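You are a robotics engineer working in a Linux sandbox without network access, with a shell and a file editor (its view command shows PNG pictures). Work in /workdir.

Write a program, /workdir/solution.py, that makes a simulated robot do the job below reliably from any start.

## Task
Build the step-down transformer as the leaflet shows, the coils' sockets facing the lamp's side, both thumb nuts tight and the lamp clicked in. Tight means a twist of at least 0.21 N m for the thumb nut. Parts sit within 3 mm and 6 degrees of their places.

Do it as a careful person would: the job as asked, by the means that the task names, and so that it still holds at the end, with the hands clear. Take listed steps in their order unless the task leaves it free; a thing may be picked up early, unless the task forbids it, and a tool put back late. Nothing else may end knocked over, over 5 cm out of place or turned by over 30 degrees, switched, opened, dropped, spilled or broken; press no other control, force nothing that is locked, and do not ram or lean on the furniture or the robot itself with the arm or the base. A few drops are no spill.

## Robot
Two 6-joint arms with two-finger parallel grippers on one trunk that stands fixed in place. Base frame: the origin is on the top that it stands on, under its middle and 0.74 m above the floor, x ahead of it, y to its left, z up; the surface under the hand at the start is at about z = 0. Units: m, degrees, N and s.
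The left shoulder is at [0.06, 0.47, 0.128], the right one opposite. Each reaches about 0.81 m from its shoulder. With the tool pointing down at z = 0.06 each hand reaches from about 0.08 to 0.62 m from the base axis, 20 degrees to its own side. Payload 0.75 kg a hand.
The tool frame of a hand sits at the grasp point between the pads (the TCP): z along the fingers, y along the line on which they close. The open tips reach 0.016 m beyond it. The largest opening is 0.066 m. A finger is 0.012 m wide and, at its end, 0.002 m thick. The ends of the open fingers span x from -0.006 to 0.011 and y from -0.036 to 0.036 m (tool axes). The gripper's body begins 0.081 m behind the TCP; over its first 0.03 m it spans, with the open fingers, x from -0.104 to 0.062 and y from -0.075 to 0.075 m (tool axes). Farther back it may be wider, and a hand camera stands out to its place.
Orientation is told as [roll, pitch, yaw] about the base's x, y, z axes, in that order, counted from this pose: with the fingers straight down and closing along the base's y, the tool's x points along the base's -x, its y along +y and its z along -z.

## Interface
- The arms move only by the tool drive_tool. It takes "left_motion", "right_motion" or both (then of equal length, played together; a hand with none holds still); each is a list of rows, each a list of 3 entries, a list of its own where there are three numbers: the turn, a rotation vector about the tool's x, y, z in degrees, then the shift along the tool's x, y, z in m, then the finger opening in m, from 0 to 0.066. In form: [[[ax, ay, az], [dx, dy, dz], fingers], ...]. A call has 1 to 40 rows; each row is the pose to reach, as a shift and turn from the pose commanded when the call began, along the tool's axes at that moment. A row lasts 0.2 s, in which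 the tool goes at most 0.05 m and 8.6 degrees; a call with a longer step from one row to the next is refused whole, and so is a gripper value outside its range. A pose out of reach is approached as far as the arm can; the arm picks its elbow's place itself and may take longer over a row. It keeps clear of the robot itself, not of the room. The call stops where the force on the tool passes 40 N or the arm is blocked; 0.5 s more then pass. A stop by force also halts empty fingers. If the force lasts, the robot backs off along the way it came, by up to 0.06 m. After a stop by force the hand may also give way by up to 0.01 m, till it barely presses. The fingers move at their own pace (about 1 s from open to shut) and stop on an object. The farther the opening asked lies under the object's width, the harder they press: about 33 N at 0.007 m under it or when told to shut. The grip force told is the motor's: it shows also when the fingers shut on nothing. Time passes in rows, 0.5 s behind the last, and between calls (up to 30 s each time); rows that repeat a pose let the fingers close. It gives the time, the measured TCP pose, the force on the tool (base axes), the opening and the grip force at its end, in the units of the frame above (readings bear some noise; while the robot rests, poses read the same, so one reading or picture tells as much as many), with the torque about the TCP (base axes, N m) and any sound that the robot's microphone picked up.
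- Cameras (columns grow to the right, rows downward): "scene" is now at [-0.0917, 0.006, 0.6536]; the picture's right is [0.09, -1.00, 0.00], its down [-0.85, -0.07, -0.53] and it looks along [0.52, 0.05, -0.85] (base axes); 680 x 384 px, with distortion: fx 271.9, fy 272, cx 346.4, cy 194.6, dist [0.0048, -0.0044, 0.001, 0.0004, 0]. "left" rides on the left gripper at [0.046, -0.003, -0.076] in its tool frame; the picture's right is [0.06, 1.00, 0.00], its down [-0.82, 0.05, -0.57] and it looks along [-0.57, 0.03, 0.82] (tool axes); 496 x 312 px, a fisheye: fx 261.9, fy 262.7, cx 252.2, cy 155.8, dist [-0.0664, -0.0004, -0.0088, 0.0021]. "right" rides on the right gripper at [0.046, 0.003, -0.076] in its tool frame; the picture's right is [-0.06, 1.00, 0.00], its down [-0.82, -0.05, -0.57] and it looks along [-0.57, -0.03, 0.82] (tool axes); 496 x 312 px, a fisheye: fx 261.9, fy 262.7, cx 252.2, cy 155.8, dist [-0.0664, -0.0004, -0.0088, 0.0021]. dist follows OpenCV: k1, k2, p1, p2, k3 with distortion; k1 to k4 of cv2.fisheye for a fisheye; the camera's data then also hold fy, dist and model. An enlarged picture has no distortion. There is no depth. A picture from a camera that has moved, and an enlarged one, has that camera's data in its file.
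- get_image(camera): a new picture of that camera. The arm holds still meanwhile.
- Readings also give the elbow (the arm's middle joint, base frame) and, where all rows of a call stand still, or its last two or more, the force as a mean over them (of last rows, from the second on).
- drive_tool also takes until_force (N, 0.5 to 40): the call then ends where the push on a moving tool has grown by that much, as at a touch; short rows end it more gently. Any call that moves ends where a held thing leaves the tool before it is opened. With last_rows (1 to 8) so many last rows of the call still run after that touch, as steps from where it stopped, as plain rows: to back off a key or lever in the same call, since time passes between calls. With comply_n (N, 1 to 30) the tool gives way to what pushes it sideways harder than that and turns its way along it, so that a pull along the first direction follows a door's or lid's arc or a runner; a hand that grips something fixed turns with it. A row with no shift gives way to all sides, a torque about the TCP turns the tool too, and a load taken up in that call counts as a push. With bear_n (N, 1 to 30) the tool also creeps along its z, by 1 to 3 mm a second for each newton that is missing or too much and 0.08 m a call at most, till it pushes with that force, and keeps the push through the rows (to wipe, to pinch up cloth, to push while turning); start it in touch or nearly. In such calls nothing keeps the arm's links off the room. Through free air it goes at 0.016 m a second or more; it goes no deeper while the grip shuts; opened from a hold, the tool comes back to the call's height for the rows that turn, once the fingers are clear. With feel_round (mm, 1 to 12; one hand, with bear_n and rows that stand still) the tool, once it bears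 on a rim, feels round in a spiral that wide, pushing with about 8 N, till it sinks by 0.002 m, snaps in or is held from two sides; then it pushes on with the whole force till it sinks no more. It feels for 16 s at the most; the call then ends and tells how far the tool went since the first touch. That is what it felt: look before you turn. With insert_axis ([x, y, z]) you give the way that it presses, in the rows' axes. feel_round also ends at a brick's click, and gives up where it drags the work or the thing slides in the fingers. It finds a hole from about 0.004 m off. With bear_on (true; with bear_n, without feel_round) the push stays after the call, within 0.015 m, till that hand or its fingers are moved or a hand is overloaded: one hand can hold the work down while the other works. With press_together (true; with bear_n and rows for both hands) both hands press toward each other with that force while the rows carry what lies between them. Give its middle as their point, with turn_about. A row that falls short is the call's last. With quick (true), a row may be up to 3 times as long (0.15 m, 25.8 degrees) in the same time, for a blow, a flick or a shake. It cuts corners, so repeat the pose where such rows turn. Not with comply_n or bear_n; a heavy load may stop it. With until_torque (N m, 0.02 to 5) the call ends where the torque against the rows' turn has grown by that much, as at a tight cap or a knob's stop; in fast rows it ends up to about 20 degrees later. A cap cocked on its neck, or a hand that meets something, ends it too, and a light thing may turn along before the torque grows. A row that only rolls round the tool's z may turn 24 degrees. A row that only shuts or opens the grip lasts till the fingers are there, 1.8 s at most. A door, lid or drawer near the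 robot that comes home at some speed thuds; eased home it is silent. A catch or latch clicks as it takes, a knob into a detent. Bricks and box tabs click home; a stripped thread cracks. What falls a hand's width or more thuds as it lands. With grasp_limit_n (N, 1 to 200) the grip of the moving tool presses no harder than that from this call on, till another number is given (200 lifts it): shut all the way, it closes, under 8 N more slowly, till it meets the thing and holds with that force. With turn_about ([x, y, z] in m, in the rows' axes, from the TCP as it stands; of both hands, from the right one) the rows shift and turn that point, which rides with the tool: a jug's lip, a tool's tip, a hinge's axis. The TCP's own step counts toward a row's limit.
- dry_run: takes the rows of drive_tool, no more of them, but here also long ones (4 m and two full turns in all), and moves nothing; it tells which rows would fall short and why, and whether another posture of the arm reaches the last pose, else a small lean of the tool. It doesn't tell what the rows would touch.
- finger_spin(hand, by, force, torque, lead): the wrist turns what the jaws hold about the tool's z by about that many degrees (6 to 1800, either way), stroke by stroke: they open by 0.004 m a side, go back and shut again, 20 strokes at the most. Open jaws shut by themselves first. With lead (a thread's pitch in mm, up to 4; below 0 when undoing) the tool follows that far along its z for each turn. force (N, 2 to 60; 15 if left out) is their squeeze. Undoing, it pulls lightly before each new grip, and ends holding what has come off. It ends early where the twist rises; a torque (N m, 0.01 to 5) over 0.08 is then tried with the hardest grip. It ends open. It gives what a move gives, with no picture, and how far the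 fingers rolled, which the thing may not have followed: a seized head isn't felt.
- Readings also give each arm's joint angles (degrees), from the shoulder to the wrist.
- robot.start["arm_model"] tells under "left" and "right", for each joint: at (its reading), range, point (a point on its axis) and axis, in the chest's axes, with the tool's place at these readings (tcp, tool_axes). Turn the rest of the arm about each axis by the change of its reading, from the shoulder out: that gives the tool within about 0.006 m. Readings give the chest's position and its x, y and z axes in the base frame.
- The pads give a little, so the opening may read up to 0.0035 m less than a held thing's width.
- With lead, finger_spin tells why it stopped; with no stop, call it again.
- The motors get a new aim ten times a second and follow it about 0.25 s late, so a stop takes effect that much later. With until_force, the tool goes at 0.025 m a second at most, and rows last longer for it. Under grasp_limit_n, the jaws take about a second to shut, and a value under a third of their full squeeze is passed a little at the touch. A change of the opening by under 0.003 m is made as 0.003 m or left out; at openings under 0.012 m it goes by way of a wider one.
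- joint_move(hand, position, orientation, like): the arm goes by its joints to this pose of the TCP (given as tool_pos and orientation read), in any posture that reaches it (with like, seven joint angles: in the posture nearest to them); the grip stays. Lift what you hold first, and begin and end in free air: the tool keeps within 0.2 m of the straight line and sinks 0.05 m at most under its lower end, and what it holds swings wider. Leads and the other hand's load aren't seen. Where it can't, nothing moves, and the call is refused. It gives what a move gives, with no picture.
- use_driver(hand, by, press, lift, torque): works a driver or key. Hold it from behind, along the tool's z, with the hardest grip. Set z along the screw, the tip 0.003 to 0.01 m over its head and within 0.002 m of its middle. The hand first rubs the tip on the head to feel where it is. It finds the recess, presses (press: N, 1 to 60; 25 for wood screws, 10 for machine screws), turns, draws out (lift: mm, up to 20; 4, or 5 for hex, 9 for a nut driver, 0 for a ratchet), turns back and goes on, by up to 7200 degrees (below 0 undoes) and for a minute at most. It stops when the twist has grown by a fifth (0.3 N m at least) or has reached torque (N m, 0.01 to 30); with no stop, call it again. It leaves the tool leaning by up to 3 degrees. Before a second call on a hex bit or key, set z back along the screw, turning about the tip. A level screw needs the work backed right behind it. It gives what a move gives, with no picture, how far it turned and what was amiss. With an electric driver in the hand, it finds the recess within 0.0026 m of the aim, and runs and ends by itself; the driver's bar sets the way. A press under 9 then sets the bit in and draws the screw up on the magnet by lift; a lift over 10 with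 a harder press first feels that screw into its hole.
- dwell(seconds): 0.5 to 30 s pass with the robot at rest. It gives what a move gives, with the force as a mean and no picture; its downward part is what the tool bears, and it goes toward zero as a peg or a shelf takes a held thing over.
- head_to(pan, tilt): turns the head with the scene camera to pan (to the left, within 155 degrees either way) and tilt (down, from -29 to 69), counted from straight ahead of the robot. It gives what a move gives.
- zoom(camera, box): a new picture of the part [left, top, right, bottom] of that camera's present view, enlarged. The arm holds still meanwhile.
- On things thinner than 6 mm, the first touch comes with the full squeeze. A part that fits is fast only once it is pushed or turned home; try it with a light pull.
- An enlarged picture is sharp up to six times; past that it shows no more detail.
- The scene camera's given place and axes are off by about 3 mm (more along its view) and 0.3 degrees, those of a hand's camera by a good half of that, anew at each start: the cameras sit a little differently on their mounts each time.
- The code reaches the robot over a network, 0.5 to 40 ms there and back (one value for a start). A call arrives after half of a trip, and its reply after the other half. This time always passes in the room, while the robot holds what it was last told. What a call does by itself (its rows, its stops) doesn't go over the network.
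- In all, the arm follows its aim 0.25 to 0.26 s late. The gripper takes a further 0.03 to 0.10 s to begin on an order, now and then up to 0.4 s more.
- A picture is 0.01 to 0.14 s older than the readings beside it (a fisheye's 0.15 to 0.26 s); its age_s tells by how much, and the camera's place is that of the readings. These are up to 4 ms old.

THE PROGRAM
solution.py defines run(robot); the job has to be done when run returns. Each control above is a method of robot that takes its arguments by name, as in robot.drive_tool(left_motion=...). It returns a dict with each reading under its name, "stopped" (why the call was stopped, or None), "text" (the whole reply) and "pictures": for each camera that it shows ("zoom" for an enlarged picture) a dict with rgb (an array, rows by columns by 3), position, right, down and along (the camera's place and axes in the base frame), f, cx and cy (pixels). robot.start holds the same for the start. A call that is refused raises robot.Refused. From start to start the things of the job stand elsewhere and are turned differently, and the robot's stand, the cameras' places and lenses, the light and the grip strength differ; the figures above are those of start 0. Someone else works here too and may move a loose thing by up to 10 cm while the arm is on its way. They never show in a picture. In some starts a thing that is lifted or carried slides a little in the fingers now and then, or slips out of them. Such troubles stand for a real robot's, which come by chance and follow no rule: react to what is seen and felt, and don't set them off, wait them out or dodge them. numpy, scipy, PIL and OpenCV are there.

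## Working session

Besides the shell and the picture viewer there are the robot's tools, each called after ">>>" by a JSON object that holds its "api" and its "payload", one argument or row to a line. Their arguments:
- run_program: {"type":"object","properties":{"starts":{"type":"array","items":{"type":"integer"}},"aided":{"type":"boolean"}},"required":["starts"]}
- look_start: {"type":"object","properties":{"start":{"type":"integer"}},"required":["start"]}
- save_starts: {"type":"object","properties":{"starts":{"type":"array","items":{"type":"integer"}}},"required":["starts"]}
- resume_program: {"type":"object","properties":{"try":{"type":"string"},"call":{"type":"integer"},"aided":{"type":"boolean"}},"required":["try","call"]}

Start 0 reads:
t: 0.0
left_tool_pos: [0.2566, 0.3702, 0.3483]
left_orientation: [0.6, 0.8, 0.0]
left_wrist_force: [-0.3, 1.3, -0.5]
left_wrist_torque: [-0.01, 0.05, 0.02]
left_finger_gap: 0.0659
left_finger_force: 0.0
left_joint angles: [27.0, -21.0, 0.0, 87.7, -0.1, 114.3, 26.9]
left_elbow: [0.0141, 0.493, 0.4289]
right_tool_pos: [0.3948, -0.4699, 0.2026]
right_orientation: [-0.1, 1.0, 0.2]
right_wrist_force: [-0.7, 0.1, 0.1]
right_wrist_torque: [0.01, -0.02, 0.02]
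right_finger_gap: 0.0659
right_finger_force: 0.1
right_joint angles: [0.1, -3.7, 0.0, 99.2, -0.1, 85.5, -0.2]
right_elbow: [0.1, -0.47, 0.4309]
chest position: [-0.0001, -0.0001, 0.1278]
chest axes: [[1.0, 0.0, 0.0], [0.0, 1.0, 0.0], [0.0, 0.0, 1.0]]
head pan, tilt: [5.0, 58.3]
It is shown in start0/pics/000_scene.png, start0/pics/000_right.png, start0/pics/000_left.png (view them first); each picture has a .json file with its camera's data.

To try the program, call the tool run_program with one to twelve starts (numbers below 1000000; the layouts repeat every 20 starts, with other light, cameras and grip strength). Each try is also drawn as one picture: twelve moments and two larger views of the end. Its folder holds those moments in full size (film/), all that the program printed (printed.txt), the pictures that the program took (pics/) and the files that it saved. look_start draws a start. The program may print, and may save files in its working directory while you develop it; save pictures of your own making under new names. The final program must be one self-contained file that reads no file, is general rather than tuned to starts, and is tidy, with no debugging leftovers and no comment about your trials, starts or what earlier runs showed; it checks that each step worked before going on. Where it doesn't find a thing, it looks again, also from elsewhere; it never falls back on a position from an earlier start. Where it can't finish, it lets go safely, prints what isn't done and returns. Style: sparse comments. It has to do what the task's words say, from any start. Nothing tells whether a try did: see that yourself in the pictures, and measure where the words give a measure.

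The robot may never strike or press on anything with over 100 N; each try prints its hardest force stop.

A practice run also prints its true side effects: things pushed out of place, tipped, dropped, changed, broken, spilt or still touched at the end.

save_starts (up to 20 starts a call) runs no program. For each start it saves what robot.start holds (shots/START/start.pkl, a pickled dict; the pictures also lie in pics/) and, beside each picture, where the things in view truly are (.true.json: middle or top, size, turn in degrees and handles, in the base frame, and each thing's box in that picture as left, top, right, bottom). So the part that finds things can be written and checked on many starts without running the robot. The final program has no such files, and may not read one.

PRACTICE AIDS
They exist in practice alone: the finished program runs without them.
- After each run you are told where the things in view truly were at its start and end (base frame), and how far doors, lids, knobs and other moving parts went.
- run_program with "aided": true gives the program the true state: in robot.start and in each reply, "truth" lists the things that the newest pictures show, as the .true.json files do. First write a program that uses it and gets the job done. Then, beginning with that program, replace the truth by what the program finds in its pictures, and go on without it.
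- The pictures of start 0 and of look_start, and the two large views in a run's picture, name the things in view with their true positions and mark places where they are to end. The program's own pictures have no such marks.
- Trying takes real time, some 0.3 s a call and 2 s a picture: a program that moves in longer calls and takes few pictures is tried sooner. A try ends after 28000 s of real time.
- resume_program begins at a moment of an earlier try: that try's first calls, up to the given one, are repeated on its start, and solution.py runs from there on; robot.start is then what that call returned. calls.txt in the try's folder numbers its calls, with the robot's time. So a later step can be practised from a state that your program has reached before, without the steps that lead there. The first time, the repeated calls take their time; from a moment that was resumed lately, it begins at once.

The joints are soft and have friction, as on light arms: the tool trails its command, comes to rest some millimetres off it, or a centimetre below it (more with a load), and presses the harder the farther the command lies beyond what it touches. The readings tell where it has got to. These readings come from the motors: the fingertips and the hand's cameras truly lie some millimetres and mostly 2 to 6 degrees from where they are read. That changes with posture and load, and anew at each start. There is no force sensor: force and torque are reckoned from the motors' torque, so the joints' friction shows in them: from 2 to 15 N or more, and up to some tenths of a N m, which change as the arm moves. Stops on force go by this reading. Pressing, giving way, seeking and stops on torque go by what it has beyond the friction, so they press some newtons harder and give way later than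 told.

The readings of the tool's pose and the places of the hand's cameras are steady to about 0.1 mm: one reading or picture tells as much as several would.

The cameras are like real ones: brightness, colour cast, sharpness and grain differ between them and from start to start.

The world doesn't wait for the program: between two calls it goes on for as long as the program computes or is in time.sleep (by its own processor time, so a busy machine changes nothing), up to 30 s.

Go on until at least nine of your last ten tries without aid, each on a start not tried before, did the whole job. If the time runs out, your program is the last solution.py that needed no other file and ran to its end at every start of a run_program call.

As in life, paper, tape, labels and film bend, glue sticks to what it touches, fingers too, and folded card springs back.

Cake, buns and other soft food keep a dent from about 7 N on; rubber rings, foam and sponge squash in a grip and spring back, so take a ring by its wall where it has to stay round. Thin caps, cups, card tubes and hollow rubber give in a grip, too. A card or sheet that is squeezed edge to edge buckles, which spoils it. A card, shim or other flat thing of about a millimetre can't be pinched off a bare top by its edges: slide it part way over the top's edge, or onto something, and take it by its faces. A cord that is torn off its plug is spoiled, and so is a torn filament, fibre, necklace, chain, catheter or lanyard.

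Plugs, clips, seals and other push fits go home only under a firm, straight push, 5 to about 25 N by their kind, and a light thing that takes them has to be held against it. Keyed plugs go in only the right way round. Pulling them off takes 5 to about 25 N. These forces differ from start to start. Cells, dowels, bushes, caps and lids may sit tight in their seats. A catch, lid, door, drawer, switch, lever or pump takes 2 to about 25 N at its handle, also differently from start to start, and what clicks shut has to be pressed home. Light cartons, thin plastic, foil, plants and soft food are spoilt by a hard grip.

```bash
cd /workdir; ls -laR . | head -50; cat start0/pics/*.json; nproc; free -g; python3 -c "import cv2, scipy, numpy; print(cv2.__version__, scipy.__version__, numpy.__version__)"
```

```text
.:
total 16
drwxr-xr-x  4 agent agent 4096 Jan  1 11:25 .
drwxr-xr-x 22 root  root  4096 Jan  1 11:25 ..
drwxr-xr-x  2 agent agent 4096 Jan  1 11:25 pics
drwxr-xr-x  3 agent agent 4096 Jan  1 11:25 start0

./pics:
total 8
drwxr-xr-x 2 agent agent 4096 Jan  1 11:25 .
drwxr-xr-x 4 agent agent 4096 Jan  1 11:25 ..

./start0:
total 12
drwxr-xr-x 3 agent agent 4096 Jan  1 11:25 .
drwxr-xr-x 4 agent agent 4096 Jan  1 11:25 ..
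drwxr-xr-x 2 agent agent 4096 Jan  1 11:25 pics

./start0/pics:
total 872
drwxr-xr-x 2 agent agent   4096 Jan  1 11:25 .
drwxr-xr-x 3 agent agent   4096 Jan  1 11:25 ..
-rw-r--r-- 1 agent agent    274 Jan  1  1970 000_left.json
-rw-r--r-- 1 agent agent 232543 Jan  1  1970 000_left.png
-rw-r--r-- 1 agent agent    275 Jan  1  1970 000_right.json
-rw-r--r-- 1 agent agent 236402 Jan  1  1970 000_right.png
-rw-r--r-- 1 agent agent    275 Jan  1  1970 000_scene.json
-rw-r--r-- 1 agent agent 400088 Jan  1  1970 000_scene.png
{"position": [0.211, 0.3658, 0.425], "right": [-0.0606, 0.9981, 0.0093], "down": [0.8249, 0.0449, 0.5634], "along": [0.5619, 0.0419, -0.8261], "f": 261.9, "cx": 252.2, "cy": 155.8, "fy": 262.7, "dist": [-0.0664, -0.0004, -0.0088, 0.0021], "model": "fisheye", "age_s": 0.188}{"position": [0.3494, -0.4664, 0.2803], "right": [0.0552, 0.9984, -0.0037], "down": [0.8273, -0.0437, 0.56], "along": [0.559, -0.0339, -0.8285], "f": 261.9, "cx": 252.2, "cy": 155.8, "fy": 262.7, "dist": [-0.0664, -0.0004, -0.0088, 0.0021], "model": "fisheye", "age_s": 0.18}{"position": [-0.0917, 0.006, 0.6536], "right": [0.0873, -0.9962, 0.0], "down": [-0.8473, -0.0743, -0.5259], "along": [0.5239, 0.0459, -0.8506], "f": 271.9, "cx": 346.4, "cy": 194.6, "fy": 272.0, "dist": [0.0048, -0.0044, 0.001, 0.0004, 0], "model": "radial", "age_s": 0.098}2
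               total        used        free      shared  buff/cache   available
Mem:               3           0           3           0           0           3
Swap:              0           0           0
4.12.0 1.16.1 2.3.5
```

View /workdir/start0/pics/000_scene.png

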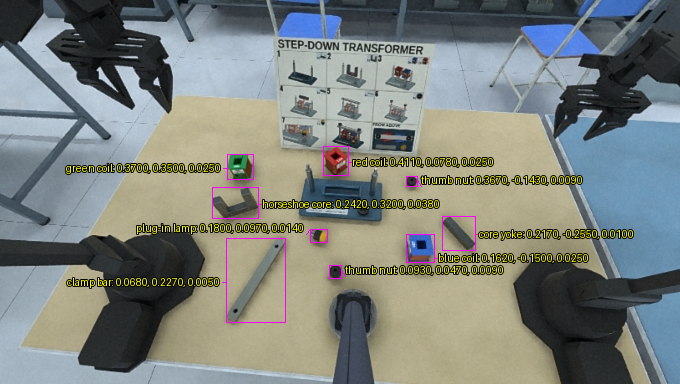

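View /workdir/start0/pics/000_right.png

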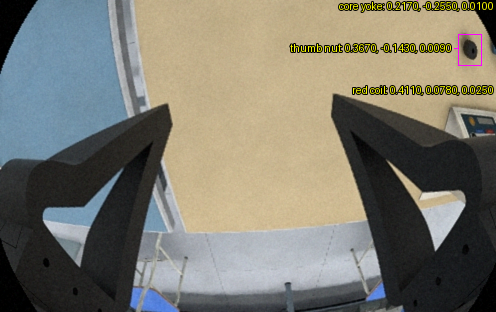

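View /workdir/start0/pics/000_left.png

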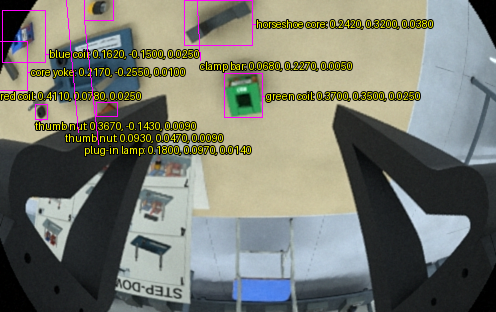

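>>> {"api": "save_starts", "payload": {
  "starts": [0,1,2,3,4,5,6,7,8,9,10,11,12,13,14,15,16,17,18,19]
}}

```text
shots/0: start.pkl, pics/000_scene.true.json, pics/000_right.true.json, pics/000_left.true.json
shots/1: start.pkl, pics/000_scene.true.json, pics/000_right.true.json, pics/000_left.true.json
shots/2: start.pkl, pics/000_scene.true.json, pics/000_right.true.json, pics/000_left.true.json
shots/3: start.pkl, pics/000_scene.true.json, pics/000_right.true.json, pics/000_left.true.json
shots/4: start.pkl, pics/000_scene.true.json, pics/000_right.true.json, pics/000_left.true.json
shots/5: start.pkl, pics/000_scene.true.json, pics/000_right.true.json, pics/000_left.true.json
shots/6: start.pkl, pics/000_scene.true.json, pics/000_right.true.json, pics/000_left.true.json
shots/7: start.pkl, pics/000_scene.true.json, pics/000_right.true.json, pics/000_left.true.json
shots/8: start.pkl, pics/000_scene.true.json, pics/000_right.true.json, pics/000_left.true.json
shots/9: start.pkl, pics/000_scene.true.json, pics/000_right.true.json, pics/000_left.true.json
shots/10: start.pkl, pics/000_scene.true.json, pics/000_right.true.json, pics/000_left.true.json
shots/11: start.pkl, pics/000_scene.true.json, pics/000_right.true.json, pics/000_left.true.json
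shots/12: start.pkl, pics/000_scene.true.json, pics/000_right.true.json, pics/000_left.true.json
shots/13: start.pkl, pics/000_scene.true.json, pics/000_right.true.json, pics/000_left.true.json
shots/14: start.pkl, pics/000_scene.true.json, pics/000_right.true.json, pics/000_left.true.json
shots/15: start.pkl, pics/000_scene.true.json, pics/000_right.true.json, pics/000_left.true.json
shots/16: start.pkl, pics/000_scene.true.json, pics/000_right.true.json, pics/000_left.true.json
shots/17: start.pkl, pics/000_scene.true.json, pics/000_right.true.json, pics/000_left.true.json
shots/18: start.pkl, pics/000_scene.true.json, pics/000_right.true.json, pics/000_left.true.json
shots/19: start.pkl, pics/000_scene.true.json, pics/000_right.true.json, pics/000_left.true.json
```

```bash
cd /workdir; cat > solution.py <<'EOF'
import pickle
def run(robot):
    print({k:v for k,v in robot.start.items() if k not in('pictures',)})
    print(dir(robot))
    for box in ([270,30,440,160],[275,50,355,105],[345,50,430,105],[275,95,355,155],[345,95,430,155],[290,140,390,230],[200,140,290,230],[390,200,490,280],[210,225,350,330]):
        r=robot.zoom(camera='scene',box=box)
        print(r['text'])
        print({k:(v if k!='rgb' else v.shape) for k,v in r['pictures']['zoom'].items()})
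EOF
```

```text
(no output)
```

>>> {"api": "run_program", "payload": {
  "starts": [0],
  "aided": true
}}

```text
start 0: the program ran to its end; ended at 0 s after 9 calls; force stops 0; side effects: none; picture: runs/002_start0/film.png
truly, at the start (base frame, m): horseshoe core middle [0.242, 0.32, 0.038], turned -65.0 degrees; red coil middle [0.411, 0.078, 0.025], turned -45.0 degrees; blue coil middle [0.162, -0.15, 0.025], turned -175.0 degrees; core yoke middle [0.217, -0.255, 0.01], turned -143.0 degrees; clamp bar middle [0.068, 0.227, 0.005], turned -21.0 degrees; thumb nut middle [0.367, -0.143, 0.009], turned 169.0 degrees; thumb nut middle [0.093, 0.047, 0.009], turned -72.0 degrees; plug-in lamp middle [0.18, 0.097, 0.014], turned -105.0 degrees; green coil middle [0.37, 0.35, 0.025], turned -82.0 degrees
truly, at the end (base frame, m): horseshoe core middle [0.242, 0.32, 0.038], turned -65.0 degrees; red coil middle [0.411, 0.078, 0.025], turned -45.0 degrees; blue coil middle [0.162, -0.15, 0.025], turned -175.0 degrees; core yoke middle [0.217, -0.255, 0.01], turned -143.0 degrees; clamp bar middle [0.068, 0.227, 0.005], turned -21.0 degrees; thumb nut middle [0.367, -0.143, 0.009], turned 169.0 degrees; thumb nut middle [0.093, 0.047, 0.009], turned -72.0 degrees; plug-in lamp middle [0.18, 0.097, 0.014], turned -105.0 degrees; green coil middle [0.37, 0.35, 0.025], turned -82.0 degrees
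'cy': 487.1, 'age_s': 0.095, 'rgb': (385, 680, 3)}
6.99 times; it has an f, cx and cy of its own
{'position': array([-0.0917,  0.006 ,  0.6536]), 'right': array([ 0.0873, -0.9962,  0.    ]), 'down': array([-0.8473, -0.0743, -0.5259]), 'along': array([ 0.5239,  0.0459, -0.8506]), 'f': 1900.4, 'cx': 559.5, 'cy': 1010.9, 'age_s': 0.105, 'rgb': (385, 680, 3)}
6.99 times; it has an f, cx and cy of its own
{'position': array([-0.0917,  0.006 ,  0.6536]), 'right': array([ 0.0873, -0.9962,  0.    ]), 'down': array([-0.8473, -0.0743, -0.5259]), 'along': array([ 0.5239,  0.0459, -0.8506]), 'f': 1900.4, 'cx': 52.8, 'cy': 1010.9, 'age_s': 0.082, 'rgb': (385, 680, 3)}
6.41 times; it has an f, cx and cy of its own
{'position': array([-0.0917,  0.006 ,  0.6536]), 'right': array([ 0.0873, -0.9962,  0.    ]), 'down': array([-0.8473, -0.0743, -0.5259]), 'along': array([ 0.5239,  0.0459, -0.8506]), 'f': 1744.2, 'cx': 541.5, 'cy': 638.9, 'age_s': 0.102, 'rgb': (385, 680, 3)}
6.41 times; it has an f, cx and cy of its own
{'position': array([-0.0917,  0.006 ,  0.6536]), 'right': array([ 0.0873, -0.9962,  0.    ]), 'down': array([-0.8473, -0.0743, -0.5259]), 'along': array([ 0.5239,  0.0459, -0.8506]), 'f': 1744.2, 'cx': 76.4, 'cy': 638.9, 'age_s': 0.078, 'rgb': (385, 680, 3)}
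4.28 times; it has an f, cx and cy of its own
{'position': array([-0.0917,  0.006 ,  0.6536]), 'right': array([ 0.0873, -0.9962,  0.    ]), 'down': array([-0.8473, -0.0743, -0.5259]), 'along': array([ 0.5239,  0.0459, -0.8506]), 'f': 1162.8, 'cx': 367.2, 'cy': 233.7, 'age_s': 0.088, 'rgb': (385, 680, 3)}
4.28 times; it has an f, cx and cy of its own
{'position': array([-0.0917,  0.006 ,  0.6536]), 'right': array([ 0.0873, -0.9962,  0.    ]), 'down': array([-0.8473, -0.0743, -0.5259]), 'along': array([ 0.5239,  0.0459, -0.8506]), 'f': 1162.8, 'cx': 773.6, 'cy': 233.7, 'age_s': 0.075, 'rgb': (385, 680, 3)}
4.82 times; it has an f, cx and cy of its own
{'position': array([-0.0917,  0.006 ,  0.6536]), 'right': array([ 0.0873, -0.9962,  0.    ]), 'down': array([-0.8473, -0.0743, -0.5259]), 'along': array([ 0.5239,  0.0459, -0.8506]), 'f': 1310.0, 'cx': -110.4, 'cy': -25.8, 'age_s': 0.085, 'rgb': (385, 680, 3)}
3.68 times; it has an f, cx and cy of its own
{'position': array([-0.0917,  0.006 ,  0.6536]), 'right': array([ 0.0873, -0.9962,  0.    ]), 'down': array([-0.8473, -0.0743, -0.5259]), 'along': array([ 0.5239,  0.0459, -0.8506]), 'f': 999.5, 'cx': 583.8, 'cy': -111.6, 'age_s': 0.095, 'rgb': (385, 680, 3)}
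```

```bash
cd /workdir; ls -R runs/002_start0; cat runs/002_start0/printed.txt | head -c 9000; echo; cat shots/0/pics/000_scene.true.json
```

```text
runs/002_start0:
calls.txt
film
film.png
pics
printed.txt
solution.py

runs/002_start0/film:
00_0s.png
01_0s.png
02_0s.png
03_0s.png
04_0s.png
05_0s.png
06_0s.png
07_0s.png
08_0s.png
09_0s.png
10_0s.png
11_0s.png

runs/002_start0/pics:
000_left.json
000_left.png
000_right.json
000_right.png
000_scene.json
000_scene.png
001_zoom.json
001_zoom.png
002_zoom.json
002_zoom.png
003_zoom.json
003_zoom.png
004_zoom.json
004_zoom.png
005_zoom.json
005_zoom.png
006_zoom.json
006_zoom.png
007_zoom.json
007_zoom.png
008_zoom.json
008_zoom.png
009_zoom.json
009_zoom.png
{'stopped': None, 'text': 't: 0.0\nleft_tool_pos: [0.2566, 0.3702, 0.3483]\nleft_orientation: [0.6, 0.8, 0.0]\nleft_wrist_force: [-0.3, 1.3, -0.5]\nleft_wrist_torque: [-0.01, 0.05, 0.02]\nleft_finger_gap: 0.0659\nleft_finger_force: 0.0\nleft_joint angles: [27.0, -21.0, 0.0, 87.7, -0.1, 114.3, 26.9]\nleft_elbow: [0.0141, 0.493, 0.4289]\nright_tool_pos: [0.3948, -0.4699, 0.2026]\nright_orientation: [-0.1, 1.0, 0.2]\nright_wrist_force: [-0.7, 0.1, 0.1]\nright_wrist_torque: [0.01, -0.02, 0.02]\nright_finger_gap: 0.0659\nright_finger_force: 0.1\nright_joint angles: [0.1, -3.7, 0.0, 99.2, -0.1, 85.5, -0.2]\nright_elbow: [0.1, -0.47, 0.4309]\nchest position: [-0.0001, -0.0001, 0.1278]\nchest axes: [[1.0, 0.0, 0.0], [0.0, 1.0, 0.0], [0.0, 0.0, 1.0]]\nhead pan, tilt: [5.0, 58.3]', 't': 0.0, 'left_tool_pos': [0.2566, 0.3702, 0.3483], 'left_orientation': [0.6, 0.8, 0.0], 'left_wrist_force': [-0.3, 1.3, -0.5], 'left_wrist_torque': [-0.01, 0.05, 0.02], 'left_finger_gap': 0.0659, 'left_finger_force': 0.0, 'left_joint angles': [27.0, -21.0, 0.0, 87.7, -0.1, 114.3, 26.9], 'left_elbow':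 [0.0141, 0.493, 0.4289], 'right_tool_pos': [0.3948, -0.4699, 0.2026], 'right_orientation': [-0.1, 1.0, 0.2], 'right_wrist_force': [-0.7, 0.1, 0.1], 'right_wrist_torque': [0.01, -0.02, 0.02], 'right_finger_gap': 0.0659, 'right_finger_force': 0.1, 'right_joint angles': [0.1, -3.7, 0.0, 99.2, -0.1, 85.5, -0.2], 'right_elbow': [0.1, -0.47, 0.4309], 'chest position': [-0.0001, -0.0001, 0.1278], 'chest axes': [[1.0, 0.0, 0.0], [0.0, 1.0, 0.0], [0.0, 0.0, 1.0]], 'head pan, tilt': [5.0, 58.3], 'truth': [{'name': 'horseshoe core', 'centre': [0.242, 0.32, 0.038], 'size': [0.09, 0.02, 0.076], 'yaw': -65.0, 'tilt': 0, 'foot_top_z': [0.0, 0.076]}, {'name': 'red coil', 'centre': [0.411, 0.078, 0.025], 'size': [0.05, 0.05, 0.05], 'yaw': -45.0, 'tilt': 0, 'foot_top_z': [0.0, 0.05]}, {'name': 'blue coil', 'centre': [0.162, -0.15, 0.025], 'size': [0.05, 0.05, 0.05], 'yaw': -175.0, 'tilt': 0, 'foot_top_z': [0.0, 0.05]}, {'name': 'core yoke', 'centre': [0.217, -0.255, 0.01], 'size': [0.09, 0.02, 0.02], 'yaw': -143.0, 'tilt': 0, 'foot_top_z': [0.0, 0.02]}, {'name': 'clamp bar', 'centre': [0.068, 0.227, 0.005], 'size': [0.2, 0.024, 0.01], 'yaw': -21.0, 'tilt': 0, 'foot_top_z': [0.0, 0.01]}, {'name': 'thumb nut', 'centre': [0.367, -0.143, 0.009], 'size': [0.03, 0.03, 0.018], 'yaw': 169.0, 'tilt': 0, 'foot_top_z': [0.0, 0.018]}, {'name': 'thumb nut', 'centre': [0.093, 0.047, 0.009], 'size': [0.03, 0.03, 0.018], 'yaw': -72.0, 'tilt': 0, 'foot_top_z': [0.0, 0.018]}, {'name': 'plug-in lamp', 'centre': [0.18, 0.097, 0.014], 'size': [0.027, 0.027, 0.043], 'yaw': -105.0, 'tilt': 90, 'foot_top_z': [0.0, 0.027]}, {'name': 'green coil', 'centre': [0.37, 0.35, 0.025], 'size': [0.05, 0.05, 0.05], 'yaw': -82.0, 'tilt': 0, 'foot_top_z': [0.0, 0.05]}], 'arm_model': {'left': {'at': [26.99, -20.96, 0.0, 87.68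, -0.1, 114.31, 26.93], 'range': [[-175.0, 175.0], [-104.0, 70.0], [0.0, 0.0], [2.0, 178.0], [-175.0, 175.0], [-105.0, 126.0], [-175.0, 175.0]], 'point': [[0.06, 0.47, -0.048], [0.06, 0.47, 0.0], [0.06, 0.47, 0.0], [0.0139, 0.4935, 0.3015], [0.1777, 0.4101, 0.3805], [0.2595, 0.3684, 0.4201], [0.2579, 0.3694, 0.3153]], 'axis': [[0.0, 0.0, -1.0], [0.4538, 0.8911, 0.0], [0.0, 0.0, 0.0], [0.4538, 0.8911, 0.0], [-0.8185, 0.4169, -0.3952], [0.4532, 0.8914, 0.0017], [0.0153, -0.0097, 0.9998]], 'slides': [False, False, False, False, False, False, False], 'tcp': [0.2565, 0.3703, 0.2203], 'tool_axes': [[-0.9999, -0.0005, 0.0145], [-0.0003, 1.0, 0.0097], [-0.0145, 0.0097, -0.9998]]}, 'right': {'at': [0.06, -3.68, 0.0, 99.23, -0.08, 85.53, -0.2], 'range': [[-175.0, 175.0], [-104.0, 70.0], [0.0, 0.0], [2.0, 178.0], [-175.0, 175.0], [-105.0, 126.0], [-175.0, 175.0]], 'point': [[0.06, -0.47, -0.048], [0.06, -0.47, 0.0], [0.06, -0.47, 0.0], [0.1002, -0.47, 0.3032], [0.2992, -0.4697, 0.2839], [0.3988, -0.4696, 0.2742], [0.3968, -0.4698, 0.1695]], 'axis': [[0.0, 0.0, 1.0], [-0.0011, 1.0, 0.0], [0.0, 0.0, 0.0], [-0.0011, 1.0, 0.0], [0.9953, 0.0011, -0.0968], [-0.0012, 1.0, -0.0013], [-0.019, -0.0014, -0.9998]], 'slides': [False, False, False, False, False, False, False], 'tcp': [0.395, -0.4699, 0.0745], 'tool_axes': [[-0.9998, -0.004, 0.0182], [-0.004, 1.0, -0.0013], [-0.0182, -0.0014, -0.9998]]}}}
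['Refused', '__class__', '__copy__', '__deepcopy__', '__delattr__', '__dict__', '__dir__', '__doc__', '__eq__', '__firstlineno__', '__format__', '__ge__', '__getattr__', '__getattribute__', '__getstate__', '__gt__', '__hash__', '__init__', '__init_subclass__', '__le__', '__lt__', '__module__', '__ne__', '__new__', '__reduce__', '__reduce_ex__', '__repr__', '__setattr__', '__sizeof__', '__static_attributes__', '__str__', '__subclasshook__', '__weakref__', '_answer', '_n', 'start']
2.96 times; it has an f, cx and cy of its own
{'position': array([-0.0917,  0.006 ,  0.6536]), 'right': array([ 0.0873, -0.9962,  0.    ]), 'down': array([-0.8473, -0.0743, -0.5259]), 'along': array([ 0.5239,  0.0459, -0.8506]), 'f': 804.4, 'cx': 314.7, 'cy': 487.1, 'age_s': 0.095, 'rgb': (385, 680, 3)}
6.99 times; it has an f, cx and cy of its own
{'position': array([-0.0917,  0.006 ,  0.6536]), 'right': array([ 0.0873, -0.9962,  0.    ]), 'down': array([-0.8473, -0.0743, -0.5259]), 'along': array([ 0.5239,  0.0459, -0.8506]), 'f': 1900.4, 'cx': 559.5, 'cy': 1010.9, 'age_s': 0.105, 'rgb': (385, 680, 3)}
6.99 times; it has an f, cx and cy of its own
{'position': array([-0.0917,  0.006 ,  0.6536]), 'right': array([ 0.0873, -0.9962,  0.    ]), 'down': array([-0.8473, -0.0743, -0.5259]), 'along': array([ 0.5239,  0.0459, -0.8506]), 'f': 1900.4, 'cx': 52.8, 'cy': 1010.9, 'age_s': 0.082, 'rgb': (385, 680, 3)}
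6.41 times; it has an f, cx and cy of its own
{'position': array([-0.0917,  0.006 ,  0.6536]), 'right': array([ 0.0873, -0.9962,  0.    ]), 'down': array([-0.8473, -0.0743, -0.5259]), 'along': array([ 0.5239,  0.0459, -0.8506]), 'f': 1744.2, 'cx': 541.5, 'cy': 638.9, 'age_s': 0.102, 'rgb': (385, 680, 3)}
6.41 times; it has an f, cx and cy of its own
{'position': array([-0.0917,  0.006 ,  0.6536]), 'right': array([ 0.0873, -0.9962,  0.    ]), 'down': array([-0.8473, -0.0743, -0.5259]), 'along': array([ 0.5239,  0.0459, -0.8506]), 'f': 1744.2, 'cx': 76.4, 'cy': 638.9, 'age_s': 0.078, 'rgb': (385, 680, 3)}
4.28 times; it has an f, cx and cy of its own
{'position': array([-0.0917,  0.006 ,  0.6536]), 'right': array([ 0.0873, -0.9962,  0.    ]), 'down': array([-0.8473, -0.0743, -0.5259]), 'along': array([ 0.5239,  0.0459, -0.8506]), 'f': 1162.8, 'cx': 367.2, 'cy': 233.7, 'age_s': 0.088, 'rgb': (385, 680, 3)}
4.28 times; it has an f, cx and cy of its own
{'position': array([-0.0917,  0.006 ,  0.6536]), 'right': array([ 0.0873, -0.9962,  0.    ]), 'down': array([-0.8473, -0.0743, -0.5259]), 'along': array([ 0.5239,  0.0459, -0.8506]), 'f': 1162.8, 'cx': 773.6, 'cy': 233.7, 'age_s': 0.075, 'rgb': (385, 680, 3)}
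4.82 times; it has an f, cx and cy of its own
{'position': array([-0.0917,  0.006 ,  0.6536]), 'right': array([ 0.0873, -0.9962,  0.    ]), 'down': array([-0.8473, -0.0743, -0.5259]), 'along': array([ 0.5239,  0.0459, -0.8506]), 'f': 1310.0, 'cx': -110.4, 'cy': -25.8, 'age_s': 0.085, 'rgb': (385, 680, 3)}
3.68 times; it has an f, cx and cy of its own
{'position': array([-0.0917,  0.006 ,  0.6536]), 'right': array([ 0.0873, -0.9962,  0.    ]), 'down': array([-0.8473, -0.0743, -0.5259]), 'along': array([ 0.5239,  0.0459, -0.8506]), 'f': 999.5, 'cx': 583.8, 'cy': -111.6, 'age_s': 0.095, 'rgb': (385, 680, 3)}

{"time_s": 0.0, "things": [{"name": "horseshoe core", "centre": [0.242, 0.32, 0.038], "size": [0.09, 0.02, 0.076], "yaw": -65.0, "tilt": 0, "foot_top_z": [0.0, 0.076], "box": [212, 187, 258, 218]}, {"name": "red coil", "centre": [0.411, 0.078, 0.025], "size": [0.05, 0.05, 0.05], "yaw": -45.0, "tilt": 0, "foot_top_z": [0.0, 0.05], "box": [323, 146, 348, 175]}, {"name": "blue coil", "centre": [0.162, -0.15, 0.025], "size": [0.05, 0.05, 0.05], "yaw": -175.0, "tilt": 0, "foot_top_z": [0.0, 0.05], "box": [406, 234, 434, 262]}, {"name": "core yoke", "centre": [0.217, -0.255, 0.01], "size": [0.09, 0.02, 0.02], "yaw": -143.0, "tilt": 0, "foot_top_z": [0.0, 0.02], "box": [442, 216, 475, 250]}, {"name": "clamp bar", "centre": [0.068, 0.227, 0.005], "size": [0.2, 0.024, 0.01], "yaw": -21.0, "tilt": 0, "foot_top_z": [0.0, 0.01], "box": [226, 238, 285, 322]}, {"name": "thumb nut", "centre": [0.367, -0.143, 0.009], "size": [0.03, 0.03, 0.018], "yaw": 169.0, "tilt": 0, "foot_top_z": [0.0, 0.018], "box": [406, 176, 417, 186]}, {"name": "thumb nut", "centre": [0.093, 0.047, 0.009], "size": [0.03, 0.03, 0.018], "yaw": -72.0, "tilt": 0, "foot_top_z": [0.0, 0.018], "box": [329, 265, 341,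 278]}, {"name": "plug-in lamp", "centre": [0.18, 0.097, 0.014], "size": [0.027, 0.027, 0.043], "yaw": -105.0, "tilt": 90, "foot_top_z": [0.0, 0.027], "box": [310, 229, 327, 242]}, {"name": "green coil", "centre": [0.37, 0.35, 0.025], "size": [0.05, 0.05, 0.05], "yaw": -82.0, "tilt": 0, "foot_top_z": [0.0, 0.05], "box": [227, 154, 253, 179]}]}
```

View /workdir/runs/002_start0/pics/001_zoom.png

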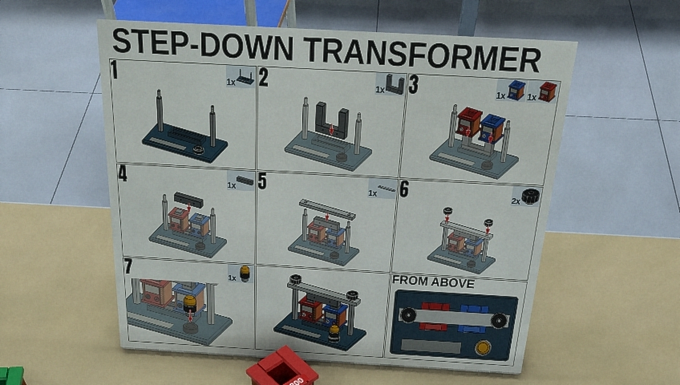

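```bash
cd /workdir; mkdir -p tmp; cat > mont.py <<'EOF'
import sys, cv2, numpy as np
def mont(files, out, cols=2, scale=1.0):
    ims=[cv2.imread(f) if isinstance(f,str) else f for f in files]
    ims=[cv2.resize(i,None,fx=scale,fy=scale,interpolation=cv2.INTER_CUBIC if scale>1 else cv2.INTER_AREA) for i in ims]
    h=max(i.shape[0] for i in ims); w=max(i.shape[1] for i in ims)
    rows=(len(ims)+cols-1)//cols
    M=np.zeros((rows*h,cols*w,3),np.uint8)
    for k,i in enumerate(ims):
        r,c=divmod(k,cols); M[r*h:r*h+i.shape[0],c*w:c*w+i.shape[1]]=i
    cv2.imwrite(out,M)
if __name__=='__main__':
    mont(sys.argv[4:],sys.argv[1],int(sys.argv[2]),float(sys.argv[3]))
EOF
python3 mont.py tmp/a.png 2 1.2 runs/002_start0/pics/00[2-5]_zoom.png;python3 mont.py tmp/b.png 2 1.2 runs/002_start0/pics/00[6-9]_zoom.png
```

```text
(no output)
```

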